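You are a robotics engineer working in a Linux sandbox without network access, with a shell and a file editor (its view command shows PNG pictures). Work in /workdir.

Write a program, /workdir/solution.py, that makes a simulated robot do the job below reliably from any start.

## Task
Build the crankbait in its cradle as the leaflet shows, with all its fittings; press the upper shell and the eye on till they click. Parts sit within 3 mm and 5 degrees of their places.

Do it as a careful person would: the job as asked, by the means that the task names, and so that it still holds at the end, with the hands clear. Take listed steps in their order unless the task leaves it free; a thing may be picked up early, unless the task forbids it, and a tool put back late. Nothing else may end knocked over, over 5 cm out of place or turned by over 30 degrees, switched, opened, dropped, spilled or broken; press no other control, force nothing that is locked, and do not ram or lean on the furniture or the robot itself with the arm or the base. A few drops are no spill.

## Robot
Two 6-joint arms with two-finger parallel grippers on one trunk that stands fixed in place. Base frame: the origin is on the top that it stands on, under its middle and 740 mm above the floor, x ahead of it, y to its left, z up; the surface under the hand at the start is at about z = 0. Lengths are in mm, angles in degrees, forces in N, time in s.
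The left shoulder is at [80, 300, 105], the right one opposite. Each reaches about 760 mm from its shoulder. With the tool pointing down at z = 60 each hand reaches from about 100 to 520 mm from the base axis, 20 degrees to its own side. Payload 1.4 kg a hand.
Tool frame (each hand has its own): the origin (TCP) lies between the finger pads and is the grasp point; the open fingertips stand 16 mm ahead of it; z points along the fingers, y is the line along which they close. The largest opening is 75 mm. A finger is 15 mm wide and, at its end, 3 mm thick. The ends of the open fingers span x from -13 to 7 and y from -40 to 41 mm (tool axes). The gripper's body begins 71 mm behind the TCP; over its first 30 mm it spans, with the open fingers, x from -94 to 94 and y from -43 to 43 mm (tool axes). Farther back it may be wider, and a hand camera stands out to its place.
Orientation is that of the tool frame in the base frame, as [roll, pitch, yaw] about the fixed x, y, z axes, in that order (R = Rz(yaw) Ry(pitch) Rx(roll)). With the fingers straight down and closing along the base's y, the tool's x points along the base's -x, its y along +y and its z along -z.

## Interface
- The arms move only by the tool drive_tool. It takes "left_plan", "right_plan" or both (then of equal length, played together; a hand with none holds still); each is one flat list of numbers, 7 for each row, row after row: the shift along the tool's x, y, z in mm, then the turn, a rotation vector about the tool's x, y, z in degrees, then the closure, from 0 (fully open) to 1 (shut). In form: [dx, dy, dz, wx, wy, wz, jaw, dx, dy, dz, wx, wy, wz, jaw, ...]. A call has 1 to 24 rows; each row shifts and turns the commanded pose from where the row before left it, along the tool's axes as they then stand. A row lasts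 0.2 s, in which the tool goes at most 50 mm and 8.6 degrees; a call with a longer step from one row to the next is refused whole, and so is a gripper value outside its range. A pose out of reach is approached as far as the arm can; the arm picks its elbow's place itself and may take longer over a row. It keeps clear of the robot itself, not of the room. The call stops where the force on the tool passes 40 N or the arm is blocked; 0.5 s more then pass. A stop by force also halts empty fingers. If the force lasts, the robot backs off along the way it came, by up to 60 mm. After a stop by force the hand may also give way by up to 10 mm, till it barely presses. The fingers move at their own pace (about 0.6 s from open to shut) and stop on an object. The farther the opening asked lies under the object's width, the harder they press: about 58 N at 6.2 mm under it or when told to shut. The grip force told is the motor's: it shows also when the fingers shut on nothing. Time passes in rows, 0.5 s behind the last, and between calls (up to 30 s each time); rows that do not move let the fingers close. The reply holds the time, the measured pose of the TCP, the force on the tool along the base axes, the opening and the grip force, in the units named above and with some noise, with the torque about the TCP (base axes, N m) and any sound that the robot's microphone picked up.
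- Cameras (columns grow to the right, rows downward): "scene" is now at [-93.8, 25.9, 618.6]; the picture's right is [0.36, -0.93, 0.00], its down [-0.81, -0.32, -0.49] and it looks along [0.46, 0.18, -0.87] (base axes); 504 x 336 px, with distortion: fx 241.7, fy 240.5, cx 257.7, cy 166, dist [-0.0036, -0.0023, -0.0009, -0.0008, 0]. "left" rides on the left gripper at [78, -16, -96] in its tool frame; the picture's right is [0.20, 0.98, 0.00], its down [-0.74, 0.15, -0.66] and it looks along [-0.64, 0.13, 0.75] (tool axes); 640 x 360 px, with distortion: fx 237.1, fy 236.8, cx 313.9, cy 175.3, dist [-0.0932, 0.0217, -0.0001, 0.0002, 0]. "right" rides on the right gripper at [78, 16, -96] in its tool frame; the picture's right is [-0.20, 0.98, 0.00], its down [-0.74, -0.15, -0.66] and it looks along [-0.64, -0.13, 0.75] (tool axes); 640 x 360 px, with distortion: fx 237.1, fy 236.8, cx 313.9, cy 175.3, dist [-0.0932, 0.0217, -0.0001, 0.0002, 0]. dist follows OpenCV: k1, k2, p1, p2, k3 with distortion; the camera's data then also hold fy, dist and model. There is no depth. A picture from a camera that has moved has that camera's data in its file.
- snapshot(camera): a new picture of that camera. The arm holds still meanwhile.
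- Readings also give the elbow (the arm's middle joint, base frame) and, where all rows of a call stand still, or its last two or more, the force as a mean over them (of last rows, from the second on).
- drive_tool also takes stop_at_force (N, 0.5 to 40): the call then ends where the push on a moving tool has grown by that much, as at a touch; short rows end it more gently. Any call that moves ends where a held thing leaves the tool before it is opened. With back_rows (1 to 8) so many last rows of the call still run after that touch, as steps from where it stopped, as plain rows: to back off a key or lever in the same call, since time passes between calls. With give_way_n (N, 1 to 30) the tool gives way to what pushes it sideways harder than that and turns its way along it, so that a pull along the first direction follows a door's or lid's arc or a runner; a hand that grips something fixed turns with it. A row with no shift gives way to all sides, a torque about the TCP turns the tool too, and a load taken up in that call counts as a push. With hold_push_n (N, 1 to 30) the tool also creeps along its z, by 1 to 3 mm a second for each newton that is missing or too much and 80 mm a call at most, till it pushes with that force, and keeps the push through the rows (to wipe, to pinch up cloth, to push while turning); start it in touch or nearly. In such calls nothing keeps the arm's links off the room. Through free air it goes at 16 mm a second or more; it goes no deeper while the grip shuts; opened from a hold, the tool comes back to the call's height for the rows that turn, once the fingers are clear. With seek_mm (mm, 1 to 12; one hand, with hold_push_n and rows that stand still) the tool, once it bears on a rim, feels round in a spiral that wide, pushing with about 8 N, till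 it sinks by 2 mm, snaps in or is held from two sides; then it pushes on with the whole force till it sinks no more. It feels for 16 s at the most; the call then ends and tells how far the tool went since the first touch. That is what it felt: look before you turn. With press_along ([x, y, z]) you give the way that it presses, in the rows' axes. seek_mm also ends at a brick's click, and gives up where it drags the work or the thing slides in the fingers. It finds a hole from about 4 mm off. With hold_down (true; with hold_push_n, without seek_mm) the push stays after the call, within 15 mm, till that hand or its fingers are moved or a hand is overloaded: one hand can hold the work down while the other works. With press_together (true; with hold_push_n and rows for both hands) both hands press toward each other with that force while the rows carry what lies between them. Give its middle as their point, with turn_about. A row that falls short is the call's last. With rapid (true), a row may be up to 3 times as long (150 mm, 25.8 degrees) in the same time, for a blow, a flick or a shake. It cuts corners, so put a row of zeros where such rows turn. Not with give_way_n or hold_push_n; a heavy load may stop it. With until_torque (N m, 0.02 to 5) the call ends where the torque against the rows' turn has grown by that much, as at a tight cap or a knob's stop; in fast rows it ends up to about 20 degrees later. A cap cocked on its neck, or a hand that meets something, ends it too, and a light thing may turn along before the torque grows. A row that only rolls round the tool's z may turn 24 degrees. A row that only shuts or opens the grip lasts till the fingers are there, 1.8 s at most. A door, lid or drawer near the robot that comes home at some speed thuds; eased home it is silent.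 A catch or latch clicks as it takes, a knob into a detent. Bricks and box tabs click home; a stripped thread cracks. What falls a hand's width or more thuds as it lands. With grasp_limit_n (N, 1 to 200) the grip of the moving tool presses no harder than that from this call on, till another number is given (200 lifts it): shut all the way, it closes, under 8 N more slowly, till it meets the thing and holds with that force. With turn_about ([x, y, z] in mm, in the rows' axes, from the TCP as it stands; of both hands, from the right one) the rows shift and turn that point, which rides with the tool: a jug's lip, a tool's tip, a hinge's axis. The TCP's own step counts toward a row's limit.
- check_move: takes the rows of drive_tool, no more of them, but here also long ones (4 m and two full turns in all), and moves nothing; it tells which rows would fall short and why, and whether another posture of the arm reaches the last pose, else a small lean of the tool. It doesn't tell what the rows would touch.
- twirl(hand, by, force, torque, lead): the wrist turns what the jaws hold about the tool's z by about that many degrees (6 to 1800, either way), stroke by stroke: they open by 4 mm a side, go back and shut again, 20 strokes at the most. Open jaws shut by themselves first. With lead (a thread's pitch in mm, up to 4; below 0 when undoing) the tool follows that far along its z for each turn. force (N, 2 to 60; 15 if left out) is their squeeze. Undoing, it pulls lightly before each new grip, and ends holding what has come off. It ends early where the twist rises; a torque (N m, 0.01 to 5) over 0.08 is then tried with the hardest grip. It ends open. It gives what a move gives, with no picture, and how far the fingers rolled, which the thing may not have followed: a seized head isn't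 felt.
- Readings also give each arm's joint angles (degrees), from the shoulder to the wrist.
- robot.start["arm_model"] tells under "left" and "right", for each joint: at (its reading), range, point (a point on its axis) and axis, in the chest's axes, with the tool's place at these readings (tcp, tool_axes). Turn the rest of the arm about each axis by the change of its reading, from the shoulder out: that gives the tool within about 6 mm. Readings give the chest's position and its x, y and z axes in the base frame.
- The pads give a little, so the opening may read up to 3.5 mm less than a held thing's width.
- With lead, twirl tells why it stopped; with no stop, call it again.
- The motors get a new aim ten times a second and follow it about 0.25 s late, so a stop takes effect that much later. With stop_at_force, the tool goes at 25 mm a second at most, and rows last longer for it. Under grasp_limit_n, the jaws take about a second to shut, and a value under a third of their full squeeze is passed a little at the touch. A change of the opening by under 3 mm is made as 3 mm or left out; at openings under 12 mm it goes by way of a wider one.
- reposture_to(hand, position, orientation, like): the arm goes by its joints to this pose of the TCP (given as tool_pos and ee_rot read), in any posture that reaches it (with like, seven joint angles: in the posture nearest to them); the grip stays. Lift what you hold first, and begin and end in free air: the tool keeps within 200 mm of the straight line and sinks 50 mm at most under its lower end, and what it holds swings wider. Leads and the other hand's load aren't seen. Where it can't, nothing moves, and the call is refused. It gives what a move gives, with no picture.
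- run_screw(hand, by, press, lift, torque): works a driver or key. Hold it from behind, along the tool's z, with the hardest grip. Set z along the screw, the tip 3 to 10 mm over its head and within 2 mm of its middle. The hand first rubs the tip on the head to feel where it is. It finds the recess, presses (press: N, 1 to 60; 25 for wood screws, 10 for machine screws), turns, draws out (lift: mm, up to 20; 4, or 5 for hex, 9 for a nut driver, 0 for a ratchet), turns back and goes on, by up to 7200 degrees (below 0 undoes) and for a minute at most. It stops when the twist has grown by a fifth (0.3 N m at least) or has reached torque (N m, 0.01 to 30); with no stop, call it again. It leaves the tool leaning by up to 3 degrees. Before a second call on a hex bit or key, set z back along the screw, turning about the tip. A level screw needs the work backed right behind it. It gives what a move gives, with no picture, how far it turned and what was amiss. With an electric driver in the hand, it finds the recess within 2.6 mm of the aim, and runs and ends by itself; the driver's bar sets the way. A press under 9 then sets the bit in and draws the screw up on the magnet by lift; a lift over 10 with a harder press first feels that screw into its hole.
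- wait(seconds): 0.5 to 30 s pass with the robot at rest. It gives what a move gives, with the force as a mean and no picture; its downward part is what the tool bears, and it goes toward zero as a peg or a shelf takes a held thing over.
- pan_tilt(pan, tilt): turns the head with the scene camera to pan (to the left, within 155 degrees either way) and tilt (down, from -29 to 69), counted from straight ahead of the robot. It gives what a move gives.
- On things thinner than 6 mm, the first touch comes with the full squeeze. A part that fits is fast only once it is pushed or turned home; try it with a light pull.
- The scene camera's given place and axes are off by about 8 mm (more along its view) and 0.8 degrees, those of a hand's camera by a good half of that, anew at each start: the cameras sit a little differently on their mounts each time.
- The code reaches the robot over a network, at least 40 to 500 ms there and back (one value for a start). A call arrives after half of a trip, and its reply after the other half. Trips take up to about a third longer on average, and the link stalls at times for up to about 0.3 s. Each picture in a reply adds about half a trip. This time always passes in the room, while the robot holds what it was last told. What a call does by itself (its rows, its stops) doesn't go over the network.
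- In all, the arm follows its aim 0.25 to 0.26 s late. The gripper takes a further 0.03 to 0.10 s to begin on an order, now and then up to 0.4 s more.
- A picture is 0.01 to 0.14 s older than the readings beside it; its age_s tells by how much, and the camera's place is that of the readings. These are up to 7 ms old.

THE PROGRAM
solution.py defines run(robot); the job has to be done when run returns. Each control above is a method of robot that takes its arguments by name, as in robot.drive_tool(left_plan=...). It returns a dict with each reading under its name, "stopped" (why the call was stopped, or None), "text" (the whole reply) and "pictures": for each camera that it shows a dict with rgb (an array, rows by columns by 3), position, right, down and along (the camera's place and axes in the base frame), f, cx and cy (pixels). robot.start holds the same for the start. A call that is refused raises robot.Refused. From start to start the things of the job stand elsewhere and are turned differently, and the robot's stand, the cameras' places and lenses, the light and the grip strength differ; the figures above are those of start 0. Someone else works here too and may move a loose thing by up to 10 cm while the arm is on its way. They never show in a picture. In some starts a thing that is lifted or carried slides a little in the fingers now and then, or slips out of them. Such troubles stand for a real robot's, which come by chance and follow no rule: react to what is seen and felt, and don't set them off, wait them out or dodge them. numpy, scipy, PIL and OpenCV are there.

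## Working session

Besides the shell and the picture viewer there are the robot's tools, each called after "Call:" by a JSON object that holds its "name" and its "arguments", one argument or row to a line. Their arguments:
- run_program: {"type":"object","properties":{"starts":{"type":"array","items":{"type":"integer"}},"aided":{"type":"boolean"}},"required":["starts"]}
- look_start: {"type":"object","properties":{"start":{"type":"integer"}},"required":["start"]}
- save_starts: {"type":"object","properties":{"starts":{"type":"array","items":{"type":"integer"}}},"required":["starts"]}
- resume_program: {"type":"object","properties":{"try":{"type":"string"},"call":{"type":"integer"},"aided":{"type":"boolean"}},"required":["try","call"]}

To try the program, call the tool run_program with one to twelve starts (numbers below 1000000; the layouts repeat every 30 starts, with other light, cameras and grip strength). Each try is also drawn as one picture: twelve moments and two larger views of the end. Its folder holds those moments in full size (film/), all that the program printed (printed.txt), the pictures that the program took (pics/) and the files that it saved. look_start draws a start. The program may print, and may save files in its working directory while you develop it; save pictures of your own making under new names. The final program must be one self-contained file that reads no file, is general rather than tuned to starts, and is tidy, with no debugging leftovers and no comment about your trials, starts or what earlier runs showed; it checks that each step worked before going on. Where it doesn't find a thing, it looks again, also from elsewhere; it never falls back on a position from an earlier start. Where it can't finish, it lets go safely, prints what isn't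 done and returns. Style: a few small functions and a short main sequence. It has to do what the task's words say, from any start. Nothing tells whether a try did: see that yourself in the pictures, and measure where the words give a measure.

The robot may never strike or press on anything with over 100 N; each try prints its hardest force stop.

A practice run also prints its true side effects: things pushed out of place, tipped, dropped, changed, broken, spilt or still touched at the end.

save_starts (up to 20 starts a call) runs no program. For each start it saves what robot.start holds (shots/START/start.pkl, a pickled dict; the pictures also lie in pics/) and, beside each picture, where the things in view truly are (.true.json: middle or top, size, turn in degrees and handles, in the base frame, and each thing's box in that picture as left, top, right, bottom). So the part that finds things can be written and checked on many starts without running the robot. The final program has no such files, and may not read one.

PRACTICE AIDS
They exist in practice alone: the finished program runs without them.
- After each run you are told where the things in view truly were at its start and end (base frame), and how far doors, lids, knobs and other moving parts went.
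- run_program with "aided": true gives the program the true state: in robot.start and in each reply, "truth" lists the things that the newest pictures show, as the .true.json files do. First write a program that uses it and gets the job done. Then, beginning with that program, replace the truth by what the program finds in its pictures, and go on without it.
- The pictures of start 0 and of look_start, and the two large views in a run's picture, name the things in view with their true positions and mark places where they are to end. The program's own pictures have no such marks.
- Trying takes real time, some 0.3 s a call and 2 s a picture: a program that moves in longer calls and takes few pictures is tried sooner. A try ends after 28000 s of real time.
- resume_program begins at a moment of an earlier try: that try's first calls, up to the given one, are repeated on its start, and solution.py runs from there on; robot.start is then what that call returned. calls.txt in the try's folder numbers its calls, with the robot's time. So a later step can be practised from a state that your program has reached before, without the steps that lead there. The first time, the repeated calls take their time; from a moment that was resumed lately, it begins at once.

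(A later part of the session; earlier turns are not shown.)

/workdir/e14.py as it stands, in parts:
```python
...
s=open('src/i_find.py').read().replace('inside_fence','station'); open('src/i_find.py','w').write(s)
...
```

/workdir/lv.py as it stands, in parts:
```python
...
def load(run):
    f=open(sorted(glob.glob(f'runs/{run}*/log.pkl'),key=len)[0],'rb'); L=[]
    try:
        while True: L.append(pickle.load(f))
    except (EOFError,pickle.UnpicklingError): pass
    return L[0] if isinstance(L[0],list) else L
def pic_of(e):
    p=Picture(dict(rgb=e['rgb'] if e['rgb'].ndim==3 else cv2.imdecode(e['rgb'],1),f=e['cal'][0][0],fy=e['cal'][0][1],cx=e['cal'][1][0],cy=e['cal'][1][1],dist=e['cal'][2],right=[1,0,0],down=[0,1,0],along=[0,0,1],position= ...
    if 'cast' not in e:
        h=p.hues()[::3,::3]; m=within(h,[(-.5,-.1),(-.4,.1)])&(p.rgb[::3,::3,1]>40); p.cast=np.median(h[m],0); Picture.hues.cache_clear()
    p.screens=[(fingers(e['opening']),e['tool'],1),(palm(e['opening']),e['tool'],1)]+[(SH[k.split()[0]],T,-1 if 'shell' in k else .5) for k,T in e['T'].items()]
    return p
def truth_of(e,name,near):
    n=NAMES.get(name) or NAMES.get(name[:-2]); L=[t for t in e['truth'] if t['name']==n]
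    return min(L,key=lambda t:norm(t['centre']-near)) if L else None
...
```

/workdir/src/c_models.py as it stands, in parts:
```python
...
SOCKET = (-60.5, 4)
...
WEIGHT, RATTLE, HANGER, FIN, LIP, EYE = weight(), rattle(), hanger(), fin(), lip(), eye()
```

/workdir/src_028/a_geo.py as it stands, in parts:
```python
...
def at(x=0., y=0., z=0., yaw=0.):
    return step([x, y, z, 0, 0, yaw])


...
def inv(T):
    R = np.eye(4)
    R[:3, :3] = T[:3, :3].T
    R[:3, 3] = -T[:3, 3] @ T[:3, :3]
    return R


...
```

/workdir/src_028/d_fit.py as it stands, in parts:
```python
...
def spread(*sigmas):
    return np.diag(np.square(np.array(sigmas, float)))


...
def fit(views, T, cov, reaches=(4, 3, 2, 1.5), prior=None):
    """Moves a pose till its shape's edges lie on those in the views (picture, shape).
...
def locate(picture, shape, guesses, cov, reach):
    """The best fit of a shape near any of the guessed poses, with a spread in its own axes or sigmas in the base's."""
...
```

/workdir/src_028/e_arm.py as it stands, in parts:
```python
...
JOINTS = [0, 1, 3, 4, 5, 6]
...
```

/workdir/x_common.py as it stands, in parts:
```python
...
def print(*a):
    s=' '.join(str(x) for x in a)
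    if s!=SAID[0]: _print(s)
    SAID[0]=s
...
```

```bash
cd /workdir && cat lv.py | head -50; cat > t24.py <<'E'
from lv import *
np.set_printoptions(precision=1)
for d in sorted(glob.glob('runs/02[678]_start*')):
    try: L=load(d[5:])
    except Exception: continue
    first=True
    for i,e in enumerate(L):
        if e['tag']=='eye' and e['kind']=='note' and e['text'].startswith('work_in'): print(d[7:],e['text'][:60])
        if e['tag']=='eye' and e['kind']=='look' and (e['where'].startswith('hover<press') or 'seated' in e['where']) :
            p=pic_of(e); p.screens=[s for s in p.screens if s[0] is not EYE]
            T=e['T']['upper shell']@at(*SOCKET,11); f=locate(p,EYE,[T],(3,3,.5,3,3,1),12)
            g=fit([(p,EYE)],T,spread(.7,.7,1,3,3,1))
            print('    ',e['n'],e['side'][0],e['where'][:12],e['seen'] if 'seen' in e else '','free',(inv(T)@f.T)[:3,3],'%.2f n%d'%(f.score,f.count),'tight',(inv(T)@g.T)[:3,3],'%.2f'%g.score)
        if e['tag']=='eye' and e['kind']=='note' and e['text'].startswith(('press','seated')): print('      =>',e['text'][:12])
E
python t24.py 2>&1 | cut -c1-130 > v/t24.txt; wc -l v/t24.txt; grep -v "view<" v/t24.txt | head -150
```

```text
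"""lv.py run [first_call last_call] : list looks; with v: montage of crops about the fingertips; f: full frames"""
from dev import *
SH={'cradle':CRADLE,'board':BOARD,'lower':LOWER,'upper':UPPER,'weight':WEIGHT,'rattle':RATTLE,'hanger':HANGER,'lip':LIP,'fin':FIN,'eye':EYE}
exec(open('x_truth.py').read()); WSUNK,RSUNK,WLOOSE,EYEL,RLOOSE=WEIGHT.sunk,RATTLE.sunk,WEIGHT.loose,EYE.loose,RATTLE.loose
def load(run):
    f=open(sorted(glob.glob(f'runs/{run}*/log.pkl'),key=len)[0],'rb'); L=[]
    try:
        while True: L.append(pickle.load(f))
    except (EOFError,pickle.UnpicklingError): pass
    return L[0] if isinstance(L[0],list) else L
def pic_of(e):
    p=Picture(dict(rgb=e['rgb'] if e['rgb'].ndim==3 else cv2.imdecode(e['rgb'],1),f=e['cal'][0][0],fy=e['cal'][0][1],cx=e['cal'][1][0],cy=e['cal'][1][1],dist=e['cal'][2],right=[1,0,0],down=[0,1,0],along=[0,0,1],position=[0,0,0]),e['camera'],e.get('cast',(0,0)))
    if 'cast' not in e:
        h=p.hues()[::3,::3]; m=within(h,[(-.5,-.1),(-.4,.1)])&(p.rgb[::3,::3,1]>40); p.cast=np.median(h[m],0); Picture.hues.cache_clear()
    p.screens=[(fingers(e['opening']),e['tool'],1),(palm(e['opening']),e['tool'],1)]+[(SH[k.split()[0]],T,-1 if 'shell' in k else .5) for k,T in e['T'].items()]
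    return p
def truth_of(e,name,near):
    n=NAMES.get(name) or NAMES.get(name[:-2]); L=[t for t in e['truth'] if t['name']==n]
    return min(L,key=lambda t:norm(t['centre']-near)) if L else None
if __name__=='__main__':
    L=load(sys.argv[1]); a,b=int(sys.argv[2]),int(sys.argv[3]); mode=sys.argv[4] if len(sys.argv)>4 else ''; ims=[]
    for e in L:
        if not a<=e['n']<=b: continue
        if e['kind']=='note': print('  >>',e['text']); continue
        if e['kind']!='look':
            if 'c' in mode and e['kind']!='snapshot':
                r=e['r']; side='left' if 'left_plan' in e['kw'] or e['kw'].get('hand')=='left' else 'right'; print('     #%d'%e['n'],e['kind'],side,len(e['kw'].get(side+'_plan',[]))//7,'t',r['clock'],r[side+'_tool_pos'],'F',r[side+'_contact_force'],'open',r[side+'_opening'],r[side+'_grasp_force'],r['stopped'] or '')
            continue
        fits=[f for f in e['fits'] if f[0] and {'EYEL':'EYE','WLOOSE':'WEIGHT','WSUNK':'WEIGHT','RSUNK':'RATTLE','RLOOSE':'RATTLE'}.get(f[0][0],f[0][0]).lower()==e['tag'].split(' ')[0]]; txt=''
        if fits:
            f=fits[-1]; t=truth_of(e,e['tag'],f[1][:3,3]); txt='fit %s y%.1f t%.1f s%.2f n%d'%(f[1][:3,3].round(1),yaw_of(f[1]),tilt_of(f[1]),f[2],f[3])
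            if t: txt+=' true %s y%d t%d'%([int(x) for x in t['centre']],t['yaw'],t['tilt'])
        if 'q' not in mode: print('#%d'%e['n'],e['tag'],e['where'],e['side'][0],'tip',moved(e['tool'],[1,0,16]).round(1),'o%.1f F%.1f'%(e['opening'],e['push']),''.join(s[0] for s in e['seen']),txt)
        if 'v' in mode or 'f' in mode:
            p=pic_of(e); last={}
            for f in e['fits']:
                if f[0] and f[2]>.2: last[f[0][0]]=f[1]
            items=[(globals()[k],T) for k,T in last.items()] if 'n' not in mode else []
            if 'f' in mode: im=draw(p,items,1)
            else:
                c=p.pixels(fits[-1][1][:3,3]) if fits and 'p' in mode else p.pixels(moved(e['tool'],[0,0,22])); im=draw(p,items,1 if 'w' in mode else 2,(c,*((400,280) if 'w' in mode else (200,140))),.8)
            cv2.putText(im,'%d %s'%(e['n'],e['where'].split('<')[0]),(3,14),0,.5,(0,255,255),1); ims.append(im)
    if ims:
        if os.path.exists('v/a.png'): os.remove('v/a.png')
        mont(ims,'v/a.png',2 if 'f' in mode else 4 if len(ims)>6 else 3)
262 v/t24.txt
6_start34 work_in True [-0.4  0.4  4.2] q [ 59.  48.  63.  59.  60. 11
      => seated True
     536 l hover<press< ['cradle', 'board'] free [ 1.2  0.3 -0. ] 0.66 n46 tight [0.7 0.3 0.5] 0.58
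      => press True (
6_start38 work_in True [-0.1  0.4  2.1] q [  5.  16. 101.  64.  70. -9
      => seated False
6_start38 work_in True [0.1 0.2 2.5] q [ 21.  11. 110.  55. 100. -98.]
      => seated True
     560 l hover<press< ['cradle', 'upper shell'] free [-1.5 -0.8  0. ] 0.90 n75 tight [-1.1 -0.7  0.8] 0.84
      => press True (
6_start39 work_in True [ 1.1 -0.3  2.2] q [53. 44. 65. 71. 71. 95.]
      => seated True
     436 l hover<press< ['cradle', 'board', 'upper shell'] free [ 0.4  1.9 -0. ] 0.77 n59 tight [0.5 3.1 1.3] 0.76
      => press True (
6_start44 work_in True [-1.5  0.6  2.3] q [ 16.  13. 113.  72.  77.  3
      => seated True
     455 l hover<press< ['cradle', 'board', 'upper shell'] free [ 0.6 -0.2 -0.1] 0.76 n75 tight [ 0.5 -0.2  0.1] 0.74
      => press True (
6_start46 work_in True [1.2 0.4 2.7] q [ 31.  17. 103.  67.  97. -34.]
      => seated True
     587 l hover<press< ['cradle', 'board', 'upper shell'] free [-0.1  1.5 -0. ] 0.87 n76 tight [0.  1.1 0.8] 0.77
      => press True (
6_start48 work_in True [-0.4 -0.2  3.4] q [  65.   43.   65.   68.  10
      => seated True
     517 l hover<press< ['cradle', 'board'] free [ 0.6 -1.4  0. ] 0.67 n75 tight [ 0.2 -0.9  1. ] 0.56
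      => press True (
6_start52 work_in True [-0.7 -0.2  4.5] q [ 23.  11. 112.  67.  80.  4
      => seated True
     477 l hover<press< ['cradle', 'board'] free [1.5 0.  0. ] 0.65 n76 tight [ 1.3 -0.5  0.9] 0.65
      => press True (
6_start66 work_in True [ 0.5 -0.3  2.1] q [ 30.  13. 110.  70.  91.  -
      => seated True
     517 r hover<press< ['cradle', 'board'] free [ 1.  -0.8  0. ] 0.67 n76 tight [ 0.7 -0.6  0.6] 0.61
      => press True (
6_start73 work_in True [-0.2  0.   2.6] q [  7.  12. 115.  72.  80.  3
      => seated True
     738 l hover<press< ['cradle', 'board'] free [0.6 1.3 0. ] 0.78 n75 tight [0.5 0.7 0.9] 0.69
      => press False 
     747 l hover<press< ['cradle', 'lower shell', 'upper shell'] free [-0.4  1.   0. ] 0.67 n80 tight [-0.1  0.5  0.7] 0.62
      => press False 
     756 l hover<press< ['cradle', 'upper shell'] free [-0.3  0.3  0. ] 0.80 n77 tight [-0.   0.2  0.4] 0.78
      => press False 
6_start73 work_in False [-2.6 -0.9  3.7] q [ 29.   5. 118.  67.  94. -
6_start73 work_in True [-0.  -0.4  3. ] q [ 29.   5. 118.  67.  94. -2
      => seated True
     834 l hover<press< ['cradle', 'board'] free [0.2 2.2 0. ] 0.86 n77 tight [0.1 1.5 1.1] 0.75
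      => press False 
     843 l hover<press< ['cradle'] free [0.3 2.2 0. ] 0.66 n81 tight [0.5 0.7 1.3] 0.55
      => press True (
6_start77 work_in False [-1.8 -0.7  2.6] q [ 43.  19. 101.  71.  96. -
6_start77 work_in True [-0.5 -0.6  2.8] q [ 43.  19. 101.  71.  96. -3
      => seated True
     468 r hover<press< ['cradle', 'board', 'upper shell'] free [ 1.  -0.8  0. ] 0.67 n79 tight [ 0.6 -0.5  0.7] 0.64
      => press False 
     477 r hover<press< ['cradle', 'board', 'upper shell'] free [ 1.6  0.9 -0. ] 0.84 n76 tight [1.1 0.6 0.7] 0.76
      => press True (
6_start79 work_in True [ 0.8 -0.5  2.7] q [  58.   40.   67.   68.   9
      => seated True
     551 l hover<press< ['cradle', 'board'] free [ 2.   0.5 -0. ] 0.81 n75 tight [1.2 0.7 0.9] 0.67
      => press True (
7_start102 work_in True [-1.  -0.4  3.6] q [  78.   37.   73.   67.   9
      => seated True
     726 r hover<press< ['cradle', 'upper shell'] free [-0.3  1.6 -0.1] 0.79 n79 tight [-0.2  1.   0.3] 0.72
      => press False 
     737 r hover<press< ['cradle', 'upper shell'] free [ 1.5 -1.8 -0. ] 0.72 n71 tight [ 1.1 -1.1  0.9] 0.70
      => press False 
     748 l hover<press< ['cradle', 'board', 'upper shell'] free [ 1.5 -0.7 -0. ] 0.76 n75 tight [ 0.8 -0.7  0.8] 0.64
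      => press True (
7_start105 work_in True [0.1 0.1 3.1] q [ 40.  31.  83.  64. 100. -94.]
      => seated False
      => seated False
      => seated False
      => seated False
7_start106 work_in True [-0.4  0.2  1.9] q [ -1.  17. 112.  66.  64.  6
      => seated True
     504 l hover<press< ['cradle', 'board', 'lower shell', 'upper shell'] free [0.3 1.7 0. ] 0.77 n75 tight [0.4 1.1 0.9] 0.66
      => press True (
7_start111 work_in True [1.  0.1 2.6] q [ 26.  11. 111.  71.  86.  25.]
      => seated True
     554 l hover<press< ['cradle', 'board', 'upper shell'] free [1.7 0.  0. ] 0.84 n75 tight [ 1.4 -0.3  0.9] 0.73
      => press True (
7_start113 work_in True [-0.8 -0.3  4.2] q [ 71.  34.  78.  68.  99. -9
      => seated True
     468 r hover<press< ['cradle', 'board', 'upper shell'] free [-0.3  1.   0. ] 0.75 n42 tight [-0.   0.7  0.5] 0.61
      => press True (
7_start115 work_in True [0.3 0.1 2.6] q [ 43.  35.  86.  64. 119. -91.]
      => seated True
     450 l hover<press< ['cradle', 'board'] free [0.7 1.4 0. ] 0.86 n77 tight [0.4 1.  0.8] 0.73
      => press True (
7_start117 work_in False [-0.2  3.1  5.3] q [ 57.  43.  65.  66.  70. 1
7_start117 work_in False [0.4 2.6 3.7] q [56. 43. 65. 67. 70. 99.]
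7_start117 work_in False [0.1 2.8 3.7] q [57. 43. 65. 66. 70. 99.]
7_start117 work_in True [-0.2 -0.4  2.6] q [ 37.  15. 107.  69.  88.  1
      => seated True
     627 l hover<press< ['cradle', 'board', 'upper shell'] free [1.1 0.6 0. ] 0.87 n77 tight [1.  0.2 0.7] 0.80
      => press True (
7_start118 work_in True [-0.8 -0.   4.1] q [40. 46. 61. 68. 69. 94.]
      => seated True
     522 r hover<press< ['cradle', 'board', 'upper shell'] free [ 2.8 -1.4  0. ] 0.78 n47 tight [ 1.8 -1.2  1.1] 0.61
      => press True (
7_start119 work_in True [-1.2 -0.2  4.4] q [ 68.  49.  60.  65. 118. -9
      => seated True
     529 l hover<press< ['cradle', 'board'] free [ 0.4 -1.7 -0. ] 0.86 n79 tight [ 0.4 -1.   0.6] 0.76
      => press True (
7_start95 work_in True [0.2 0.5 3.9] q [48. 46. 61. 70. 72. 93.]
      => seated True
     490 r hover<press< ['cradle', 'upper shell'] free [-1.7 -0.7  0. ] 0.58 n19 tight [-0.5 -0.3  0.2] 0.59
      => press False 
     501 r hover<press< ['cradle', 'board', 'upper shell'] free [1.6 0.9 0.1] 0.96 n46 tight [1.1 0.5 0.5] 0.76
      => press False 
     514 l hover<press< ['cradle', 'board'] free [ 0.7 -1.   0. ] 0.79 n75 tight [ 0.1 -0.8  0.6] 0.74
      => press True (
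7_start97 work_in True [-0.8  1.3  4. ] q [ 62.  46.  60.  67.  69. 11
      => seated False
7_start97 work_in False [-1.6  1.2  4.7] q [ 21.  -1. 124.  69.  82.  
7_start97 work_in True [0.  0.1 3.4] q [ 22.  -0. 124.  68.  82.  37.]
      => seated True
     601 l hover<press< ['cradle', 'board', 'upper shell'] free [ 1.5 -0.5  0. ] 0.76 n75 tight [ 0.9 -0.5  0.8] 0.70
      => press True (
7_start98 work_in True [-0.2  0.1  3.6] q [  29.    5.  126.   38.  11
      => seated True
     583 l hover<press< ['cradle', 'upper shell'] free [-0.5 -0.7  0. ] 0.86 n75 tight [-0.3 -0.6  0.4] 0.85
      => press True (
8_start120 work_in True [-0.8  0.1  4.4] q [  78.   46.   60.   61.  10
      => seated True
     516 l hover<press< ['cradle', 'board'] free [1.  1.8 0. ] 0.85 n75 tight [0.6 1.2 1.2] 0.72
      => press True (
8_start121 work_in True [-0.7  0.1  2.2] q [36. 24. 93. 68. 83. 55.]
      => seated True
     473 r hover<press< ['cradle', 'board'] free [ 1.5 -0.1  0. ] 0.79 n71 tight [ 1.  -0.3  0.8] 0.68
      => press True (
8_start122 work_in True [-0.3 -0.5  3. ] q [ 33.  13. 118.  57. 120. -8
      => seated True
     462 l hover<press< ['cradle', 'upper shell'] free [-1.1  0.7 -0. ] 0.89 n67 tight [-0.7  0.4  0.7] 0.78
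      => press True (
8_start123 work_in True [-0.7 -0.6  3.1] q [ 60.  26.  90.  70. 101. -7
      => seated True
     508 r hover<press< ['cradle', 'upper shell'] free [0.5 1.5 0.1] 0.82 n75 tight [0.5 1.3 0.6] 0.82
      => press True (
8_start127 work_in True [-0.1  0.4  4.1] q [ 62.  47.  60.  68.  69. 11
      => seated True
     510 l hover<press< ['cradle', 'board', 'upper shell'] free [2.5 4.7 0. ] 0.88 n75 tight [ 0.9 -0.4  1.1] 0.12
      => press False 
     519 l hover<press< ['cradle'] free [-6.8  1.6 -0. ] 0.39 n76 tight [-1.4  0.5 -0.1] 0.20
      => press False 
     528 l hover<press< ['cradle'] free [  1.7 -11.   -0.1] 0.15 n74 tight [-1.7  0.8  1.1] 0.00
      => press False 
8_start130 work_in True [-0.  -0.5  2. ] q [ 27.  14. 107.  55. 101. -9
      => seated True
     548 l hover<press< ['cradle', 'board', 'upper shell'] free [-1.8 -1.9 -0.1] 0.77 n83 tight [-1.2 -1.7  0.2] 0.70
```

```bash
cd /workdir && python lv.py 028_start127 484 504 c | cut -c1-170; python lv.py 028_start127 488 504 vn | tail -1
```

```text
#484 eye watch<line_up<work_in r tip [210.  190.1  45.6] o10.4 F-1.3 cu 
     #485 drive_tool right 12 t 962.7 [208.3, 187.8, 65.5] F [-0.7, -0.7, -0.9] open 10.4 43.0 
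     #486 drive_tool right 12 t 965.7 [206.0, 187.6, 62.5] F [1.6, 1.4, -0.4] open 10.4 42.6 
#487 eye watch<line_up<work_in r tip [207.  191.4  42.3] o10.4 F-0.4 cu 
     #488 drive_tool right 12 t 969.3 [208.1, 187.0, 62.1] F [0.1, -0.9, 0.6] open 10.4 43.3 
     #489 drive_tool right 12 t 972.3 [208.2, 190.1, 70.0] F [-1.0, -2.3, 0.0] open 10.4 43.5 
     #490 drive_tool right 12 t 975.3 [204.6, 187.6, 64.9] F [-2.4, -3.7, -1.6] open 10.4 43.2 
#491 eye watch<line_up<work_in r tip [205.6 191.5  45.3] o10.4 F-1.6 cu 
     #492 drive_tool right 12 t 979.0 [208.1, 190.4, 69.9] F [-0.9, -2.2, -1.2] open 10.4 43.2 
     #493 drive_tool right 12 t 982.0 [206.9, 189.9, 73.3] F [-0.9, -1.6, 0.1] open 10.4 43.3 
     #494 drive_tool right 12 t 985.0 [207.6, 187.7, 62.0] F [0.6, 1.1, 0.3] open 10.4 43.3 
#495 eye watch<line_up<work_in r tip [207.3 192.3  42.3] o10.4 F0.3 cu 
     #496 drive_tool right 3 t 986.9 [206.8, 189.2, 61.7] F [-1.8, -2.7, -0.6] open 10.4 43.1 
     #497 drive_tool right 12 t 989.9 [207.7, 189.2, 61.7] F [0.5, 0.7, 0.6] open 10.4 43.3 
#498 eye watch<work_in<g r tip [208.2 193.5  42.3] o10.4 F0.6 cu 
  >> work_in True [-0.1  0.4  4.1] q [ 62.  47.  60.  68.  69. 112.]
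     #499 drive_tool right 2 t 991.6 [207.9, 189.3, 62.2] F [-1.3, -1.7, -0.3] open 10.4 43.6 
     #500 drive_tool right 1 t 992.6 [208.5, 190.7, 64.8] F [-0.7, -0.7, -0.3] open 14.6 0.0 
     #501 drive_tool right 7 t 994.6 [209.9, 188.9, 99.5] F [-1.5, -2.7, -0.9] open 22.6 0.0 
     #502 drive_tool right 3 t 996.5 [189.9, 96.9, 87.1] F [3.9, 4.2, 0.1] open 22.6 0.1 
#503 eye view<seated<g r tip [186.  101.1  67.9] o22.6 F0.1 c 
     #504 drive_tool right 22 t 1002.8 [305.6, -388.4, 540.5] F [0.7, 1.2, -0.4] open 22.6 0.0 
#503 eye view<seated<g r tip [186.  101.1  67.9] o22.6 F0.1 c 
```

View /workdir/v/a.png

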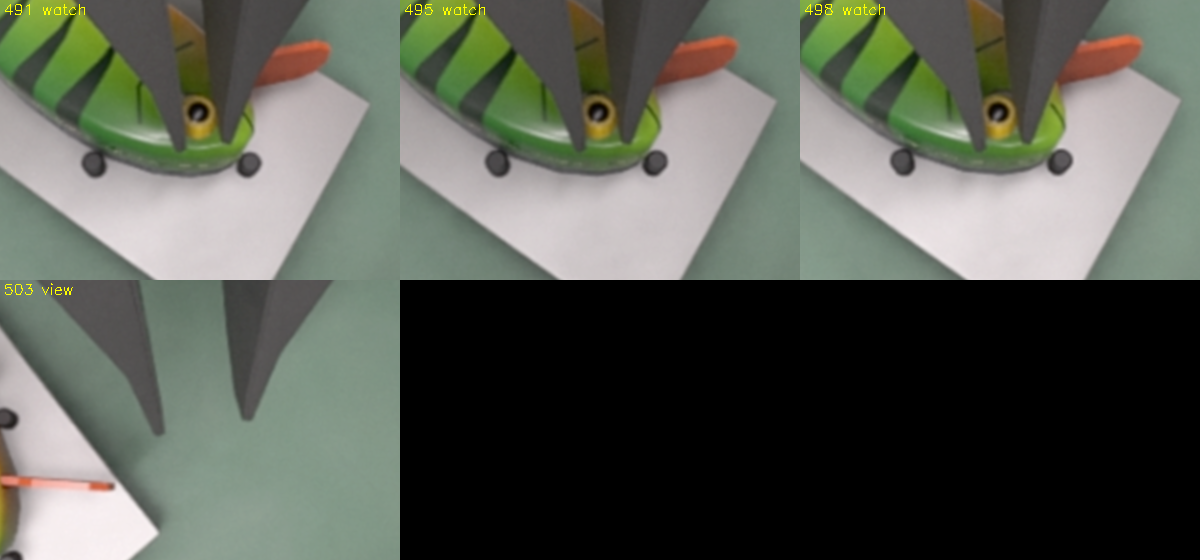

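```bash
cd /workdir && cat > t25.py <<'E'
from lv import *
np.set_printoptions(precision=1,linewidth=200)
L=load(sys.argv[1]); a,b=int(sys.argv[2]),int(sys.argv[3])
for e in L:
    if a<=e['n']<=b and e['kind']=='drive_tool':
        r=e['r']; side='left' if 'left_plan' in e['kw'] else 'right'
        rows=np.reshape(e['kw'][side+'_plan'],(-1,7))
        print(e['n'],e['where'][:22],np.array(r[side+'_joint angles'])[JOINTS],r[side+'_tool_pos'],'sum',rows.sum(0)[:6], e.get('aim'),e.get('trim'))
E
python t25.py 028_start127 478 501 | cut -c1-220; cat x_common.py | head -80
```

```text
479 move<rise [ -0.5  -3.5 125.6  57.6  68.9  95.9] [309.8, -201.8, 75.6] sum [ 12.9  -1.4 -35.   -0.1  -0.    0.1] None None
481 swing<travel [ 62.   46.4  52.   75.6  68.6 108.6] [206.6, 187.2, 99.8] sum [408.6  35.6 134.1  17.7  -1.4 -47. ] None None
483 wiggle<settle [ 61.8  46.8  58.9  69.3  69.  110.4] [209.3, 186.0, 65.3] sum [-7.5 -0.6 25.2 -0.4  0.2  1.5] None None
485 wiggle<settle [ 62.1  46.9  58.4  69.5  69.3 111.6] [208.3, 187.8, 65.5] sum [ 1.6 -3.5 -1.9 -0.3 -0.1  0.6] None None
486 wiggle<settle [ 62.3  46.7  59.5  68.6  69.3 111.6] [206.0, 187.6, 62.5] sum [-0.5 -3.7 -0.8 -0.1  0.1 -0. ] None None
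488 wiggle<settle [ 62.1  46.6  59.8  68.4  69.4 111.7] [208.1, 187.0, 62.1] sum [ 0.7 -3.3 -3.5 -0.2 -0.   0.2] None None
489 wiggle<settle [ 62.3  46.4  58.4  69.   69.3 111.9] [208.2, 190.1, 70.0] sum [ 1.8 -3.  -5.1 -0.2  0.1 -0.1] None None
490 wiggle<settle [ 62.5  46.4  59.5  68.8  69.4 111.9] [204.6, 187.6, 64.9] sum [-1.8 -5.2  0.3  0.4 -0.2  0.1] None None
492 wiggle<settle [ 62.4  46.4  58.5  69.   69.5 112.2] [208.1, 190.4, 69.9] sum [ 0.  -1.8 -3.5 -0.3  0.1  0. ] None None
493 wiggle<settle [ 62.4  46.2  58.   69.6  69.5 112. ] [206.9, 189.9, 73.3] sum [-1.8 -5.   0.1  0.4 -0.2  0.1] None None
494 wiggle<settle [ 62.2  46.7  59.7  68.3  69.4 112. ] [207.6, 187.7, 62.0] sum [-2.4 -4.   1.9  0.2 -0.1  0.1] None None
496 move<work_in [ 62.4  46.7  59.7  68.   69.5 112.1] [206.8, 189.2, 61.7] sum [-1.1  1.2  1.7 -0.2 -0.   0. ] None None
497 wiggle<work_in [ 62.3  46.8  59.6  68.   69.4 112. ] [207.7, 189.2, 61.7] sum [-1.2 -3.5  0.1 -0.  -0.  -0. ] None None
499 release<insert [ 62.3  46.8  59.5  68.1  69.4 112. ] [207.9, 189.3, 62.2] sum [ 1.9  0.1 -2.9 -0.   0.1 -0.2] None None
500 set_jaws<release [ 62.3  46.8  58.9  68.3  69.4 111.9] [208.5, 190.7, 64.8] sum [0. 0. 0. 0. 0. 0.] None None
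501 move<rise [ 62.   46.8  50.9  76.2  69.4 111.9] [209.9, 188.9, 99.5] sum [ 14.3  -0.5 -36.3  -0.3   0.1  -0.1] None None


import pickle, time, traceback, sys
np.set_printoptions(precision=1,suppress=True,linewidth=200)
CAP=900; TAG=['']; PEND=[]; OUT=[]; SAID=['']
_print=print
def print(*a):
    s=' '.join(str(x) for x in a)
    if s!=SAID[0]: _print(s)
    SAID[0]=s
def log(e,keep=False):
    if not OUT: OUT.append(open('log.pkl','wb'))
    PEND.append(e)
    while len(PEND)>12: pickle.dump(PEND.pop(0),OUT[0])
    OUT[0].flush()
def dump():
    while PEND: pickle.dump(PEND.pop(0),OUT[0])
    OUT[0].flush()
class Cap(Exception): pass
class Spy:
    """counts calls, keeps texts and truth"""
    def __init__(s,robot,n=0): s.robot,s.start,s.n,s.truth,s.Refused=robot,robot.start,n,[],robot.Refused
    def __getattr__(s,name):
        if name.startswith('__'): raise AttributeError(name)
        def call(**kw):
            if s.n>=CAP: raise Cap()
            r=getattr(s.robot,name)(**kw); s.n+=1
            if name=='snapshot': s.truth=r.get('truth') or []
            else: s.last=r
            log(dict(kind=name,n=s.n,tag=TAG[0],kw=kw,where=sys._getframe(2).f_code.co_name+'<'+sys._getframe(3).f_code.co_name,r={k:v for k,v in r.items() if k not in('pictures','truth')}))
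            if r.get('stopped') or 'heard' in r['text']: print('  #%d'%s.n,str(r.get('stopped') or '')[17:60],*[l[:50] for l in r['text'].split('\n') if 'heard' in l])
            return r
        return call
def note_(bench,text): log(dict(kind='note',n=bench.robot.n,tag=TAG[0],text=text))
_look=Bench.look
def _logged(bench,arm):
    p=_look(bench,arm)
    e=dict(kind='look',n=bench.robot.n,tag=TAG[0],where=sys._getframe(1).f_code.co_name+'<'+sys._getframe(2).f_code.co_name+'<'+sys._getframe(3).f_code.co_name,side=arm.side,rgb=cv2.imencode('.png',p.rgb)[1],cal=(p.focal,p.centre,p.lens),cast=p.cast,camera=p.camera,tool=arm.T,q=arm.q,aim=arm.aim+arm.trim,opening=arm.opening,push=bench.robot.last[arm.side+'_contact_force'][2],
        T={t.name:t.T for t in bench.known()},seen=[t.name for t in bench.things if t.seen],truth=bench.robot.truth,fits=[],grip=arm.load.grip.T if arm.load else None)
    log(e); p.fits=e['fits']; return p
Bench.look=_logged
_locate=locate; _fit=fit
WSUNK,RSUNK,WLOOSE,EYEL,RLOOSE=WEIGHT.sunk,RATTLE.sunk,WEIGHT.loose,EYE.loose,RATTLE.loose
def note(picture,shape,f,guess):
    if hasattr(picture,'fits'): picture.fits.append(([k for k,v in globals().items() if v is shape][:1],f.T,f.score,f.count,guess))
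    return f
def locate(picture,shape,guesses,cov,*a,**k): return note(picture,shape,_locate(picture,shape,guesses,cov,*a,**k),guesses[0])
def fit(views,T,*a,**k):
    f=_fit(views,T,*a,**k)
    return note(*views[-1],f,T) if sys._getframe(1).f_code.co_name in('track','seated') else f
_advance=advance; _run=run
def advance(bench,part):
    if TAG[0]!=part.name: _print('#%d'%bench.robot.n,part.name,end='; ')
    TAG[0]=part.name; _advance(bench,part)
def spied(name,show):
    f=globals()[name]
    def g(bench,*a):
        r=f(bench,*a); t=show(r,*a); note_(bench,name+' '+t)
        if r is not None and not r: _print(name[:4]+'-',end=' ')
        return r
    globals()[name]=g
for _n in('hook_in','work_in'): spied(_n,lambda r,arm,part,seat,*_: '%s %s q %s'%(bool(r),seat.T[:3,:3].T@seat.miss(),arm.q.round()))
spied('seated',lambda r,part: str(r)); spied('press',lambda r,part,spot: '%s %s'%(r,spot))
spied('set_down',lambda r,*a: _print('aside',end=' ') or '')
def run(robot):
    robot=Spy(robot); log(dict(kind='start',n=-1,tag='',start=robot.start))
    try: _run(robot)
    except Cap: print('cap')
    except Exception: print(traceback.format_exc()[-700:])
spied('rake',lambda r,*a: _print('rake',end=' ') or '')
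spied('let_down',lambda r,*a: _print('let_down',end=' ') or '')
```

```bash
cd /workdir && cat > t26.py <<'E'
from lv import *
np.set_printoptions(precision=1)
for d in sorted(glob.glob('runs/02[678]_start*')):
    try: L=load(d[5:])
    except Exception: continue
    last=None
    for i,e in enumerate(L):
        if e['tag']=='eye' and e['kind']=='look' and 'seated' in e['where']:
            f=[f for f in e['fits'] if f[0] and f[0][0]=='EYE']
            if f: last=(e['n'],(inv(f[-1][4])@f[-1][1])[:3,3],round(f[-1][2],2),f[-1][3])
        if e['tag']=='eye' and e['kind']=='note' and e['text'].startswith('seated'): print(d[7:],e['text'],last)
E
python t26.py | cut -c1-100; for r in runs/0[12]*_start{11,41,71,101}; do [ -f $r/log.pkl ] && echo $r && python lv.py ${r#runs/} 0 900 n 2>/dev/null | grep "upper shell refit" | head -1 | cut -c1-200; done
```

```text
6_start34 seated True (533, array([-0.2,  0.2,  3.8]), np.float64(0.68), 192)
6_start38 seated False (522, array([0.6, 1.5, 1.8]), np.float64(0.16), 279)
6_start38 seated True (557, array([-0.5,  0.5,  3.6]), np.float64(0.7), 198)
6_start39 seated True (433, array([-0. ,  0.8,  3.3]), np.float64(0.7), 198)
6_start44 seated True (452, array([-1. , -1.4,  3.5]), np.float64(0.65), 198)
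6_start46 seated True (584, array([ 0.2, -0.9,  2.8]), np.float64(0.64), 192)
6_start48 seated True (514, array([ 0.6, -1.1,  2.9]), np.float64(0.72), 192)
6_start52 seated True (474, array([ 0.1, -1. ,  3. ]), np.float64(0.72), 192)
6_start66 seated True (514, array([2. , 0.5, 3.2]), np.float64(0.74), 192)
6_start73 seated True (735, array([-0.5, -1.1,  3.3]), np.float64(0.7), 198)
6_start73 seated True (831, array([-0.3,  0.7,  3.3]), np.float64(0.7), 192)
6_start77 seated True (465, array([ 0.4, -2. ,  3.2]), np.float64(0.54), 198)
6_start79 seated True (547, array([ 1.1, -0.1,  2.7]), np.float64(0.74), 190)
7_start102 seated True (723, array([-0.9,  0.9,  3. ]), np.float64(0.59), 198)
7_start105 seated False (601, array([ 0.2, -0.9,  0.6]), np.float64(0.28), 281)
7_start105 seated False (703, array([-0.2,  0. ,  0.8]), np.float64(0.32), 256)
7_start105 seated False (747, array([ 0.4, -0.4,  2.4]), np.float64(0.39), 282)
7_start105 seated False (787, array([0.9, 1. , 2.1]), np.float64(0.26), 292)
7_start106 seated True (501, array([-0.2, -1. ,  3.2]), np.float64(0.63), 192)
7_start111 seated True (551, array([-0.3, -0.4,  3.3]), np.float64(0.63), 198)
7_start113 seated True (465, array([0.4, 0.2, 2.9]), np.float64(0.65), 192)
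7_start115 seated True (446, array([-0.2, -0.5,  3.1]), np.float64(0.69), 192)
7_start117 seated True (624, array([ 0.3, -0.6,  3.1]), np.float64(0.64), 198)
7_start118 seated True (519, array([0.2, 0.1, 2.8]), np.float64(0.65), 198)
7_start119 seated True (526, array([ 0.5, -1.2,  3.3]), np.float64(0.69), 192)
7_start95 seated True (487, array([-0.4, -0.1,  2.9]), np.float64(0.72), 198)
7_start97 seated False (558, array([-1.9, -0.8,  0.6]), np.float64(0.15), 250)
7_start97 seated True (598, array([-0.9,  0.4,  3.6]), np.float64(0.68), 192)
7_start98 seated True (580, array([ 0.6, -1.2,  3.7]), np.float64(0.66), 198)
8_start120 seated True (513, array([ 0.5, -0. ,  3.1]), np.float64(0.81), 212)
8_start121 seated True (470, array([ 1. , -0.4,  3.1]), np.float64(0.71), 215)
8_start122 seated True (459, array([0.7, 0.1, 3.4]), np.float64(0.62), 221)
8_start123 seated True (505, array([ 1.3, -0.1,  3. ]), np.float64(0.67), 211)
8_start127 seated True (507, array([-1.1,  0.3, -1.1]), np.float64(0.56), 140)
8_start130 seated True (545, array([ 0.5, -2.1,  4. ]), np.float64(0.55), 228)
8_start132 seated True (555, array([ 0.9, -0. ,  3. ]), np.float64(0.75), 220)
8_start133 seated True (548, array([ 0.7, -0.5,  3. ]), np.float64(0.63), 216)
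8_start135 seated True (486, array([-0.1,  1.1,  4. ]), np.float64(0.65), 223)
8_start144 seated True (452, array([ 0.3, -0.8,  3. ]), np.float64(0.64), 217)
8_start146 seated True (443, array([ 0.6, -0.7,  3.5]), np.float64(0.7), 216)
runs/015_start11
runs/024_start41
runs/025_start41
#396 upper shell refit<pick<advance l tip [469.3 443.1  59.3] o66.0 F-1.1  fit [452.9 469.   18.3] y117.2 t9.1 s0.90 n352 true [464, 466, 25] y117 t9
runs/022_start71
```

```bash
cd /workdir && cat > t27.py <<'E'
from lv import *
np.set_printoptions(precision=1,linewidth=200)
for d in sorted(glob.glob('runs/02[345678]_start*')):
    try: L=load(d[5:])
    except Exception: continue
    for tag in ('lower shell','upper shell'):
        for i,e in enumerate(L):
            if e['tag']==tag and e['kind']=='look' and e['where'].startswith('pick'):
                t=truth_of(e,tag,e['tool'][:3,3])
                if t and (t['tilt']>3 or e['q'][2]<62): print(d[7:],tag[:5],e['side'][0],e['q'].round(),'true',t['centre'].round(),t['yaw'],t['tilt'],'open %.1f'%e['opening'])
                break
E
python t27.py | cut -c1-150
```

```text
Traceback (most recent call last):
  File "/workdir/t27.py", line 10, in <module>
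    if t and (t['tilt']>3 or e['q'][2]<62): print(d[7:],tag[:5],e['side'][0],e['q'].round(),'true',t['centre'].round(),t['yaw'],t['tilt'],'open %.1f'%e['opening'])
                                                                                                   ^^^^^^^^^^^^^^^^^
AttributeError: 'list' object has no attribute 'round'. Did you mean: 'count'?
```

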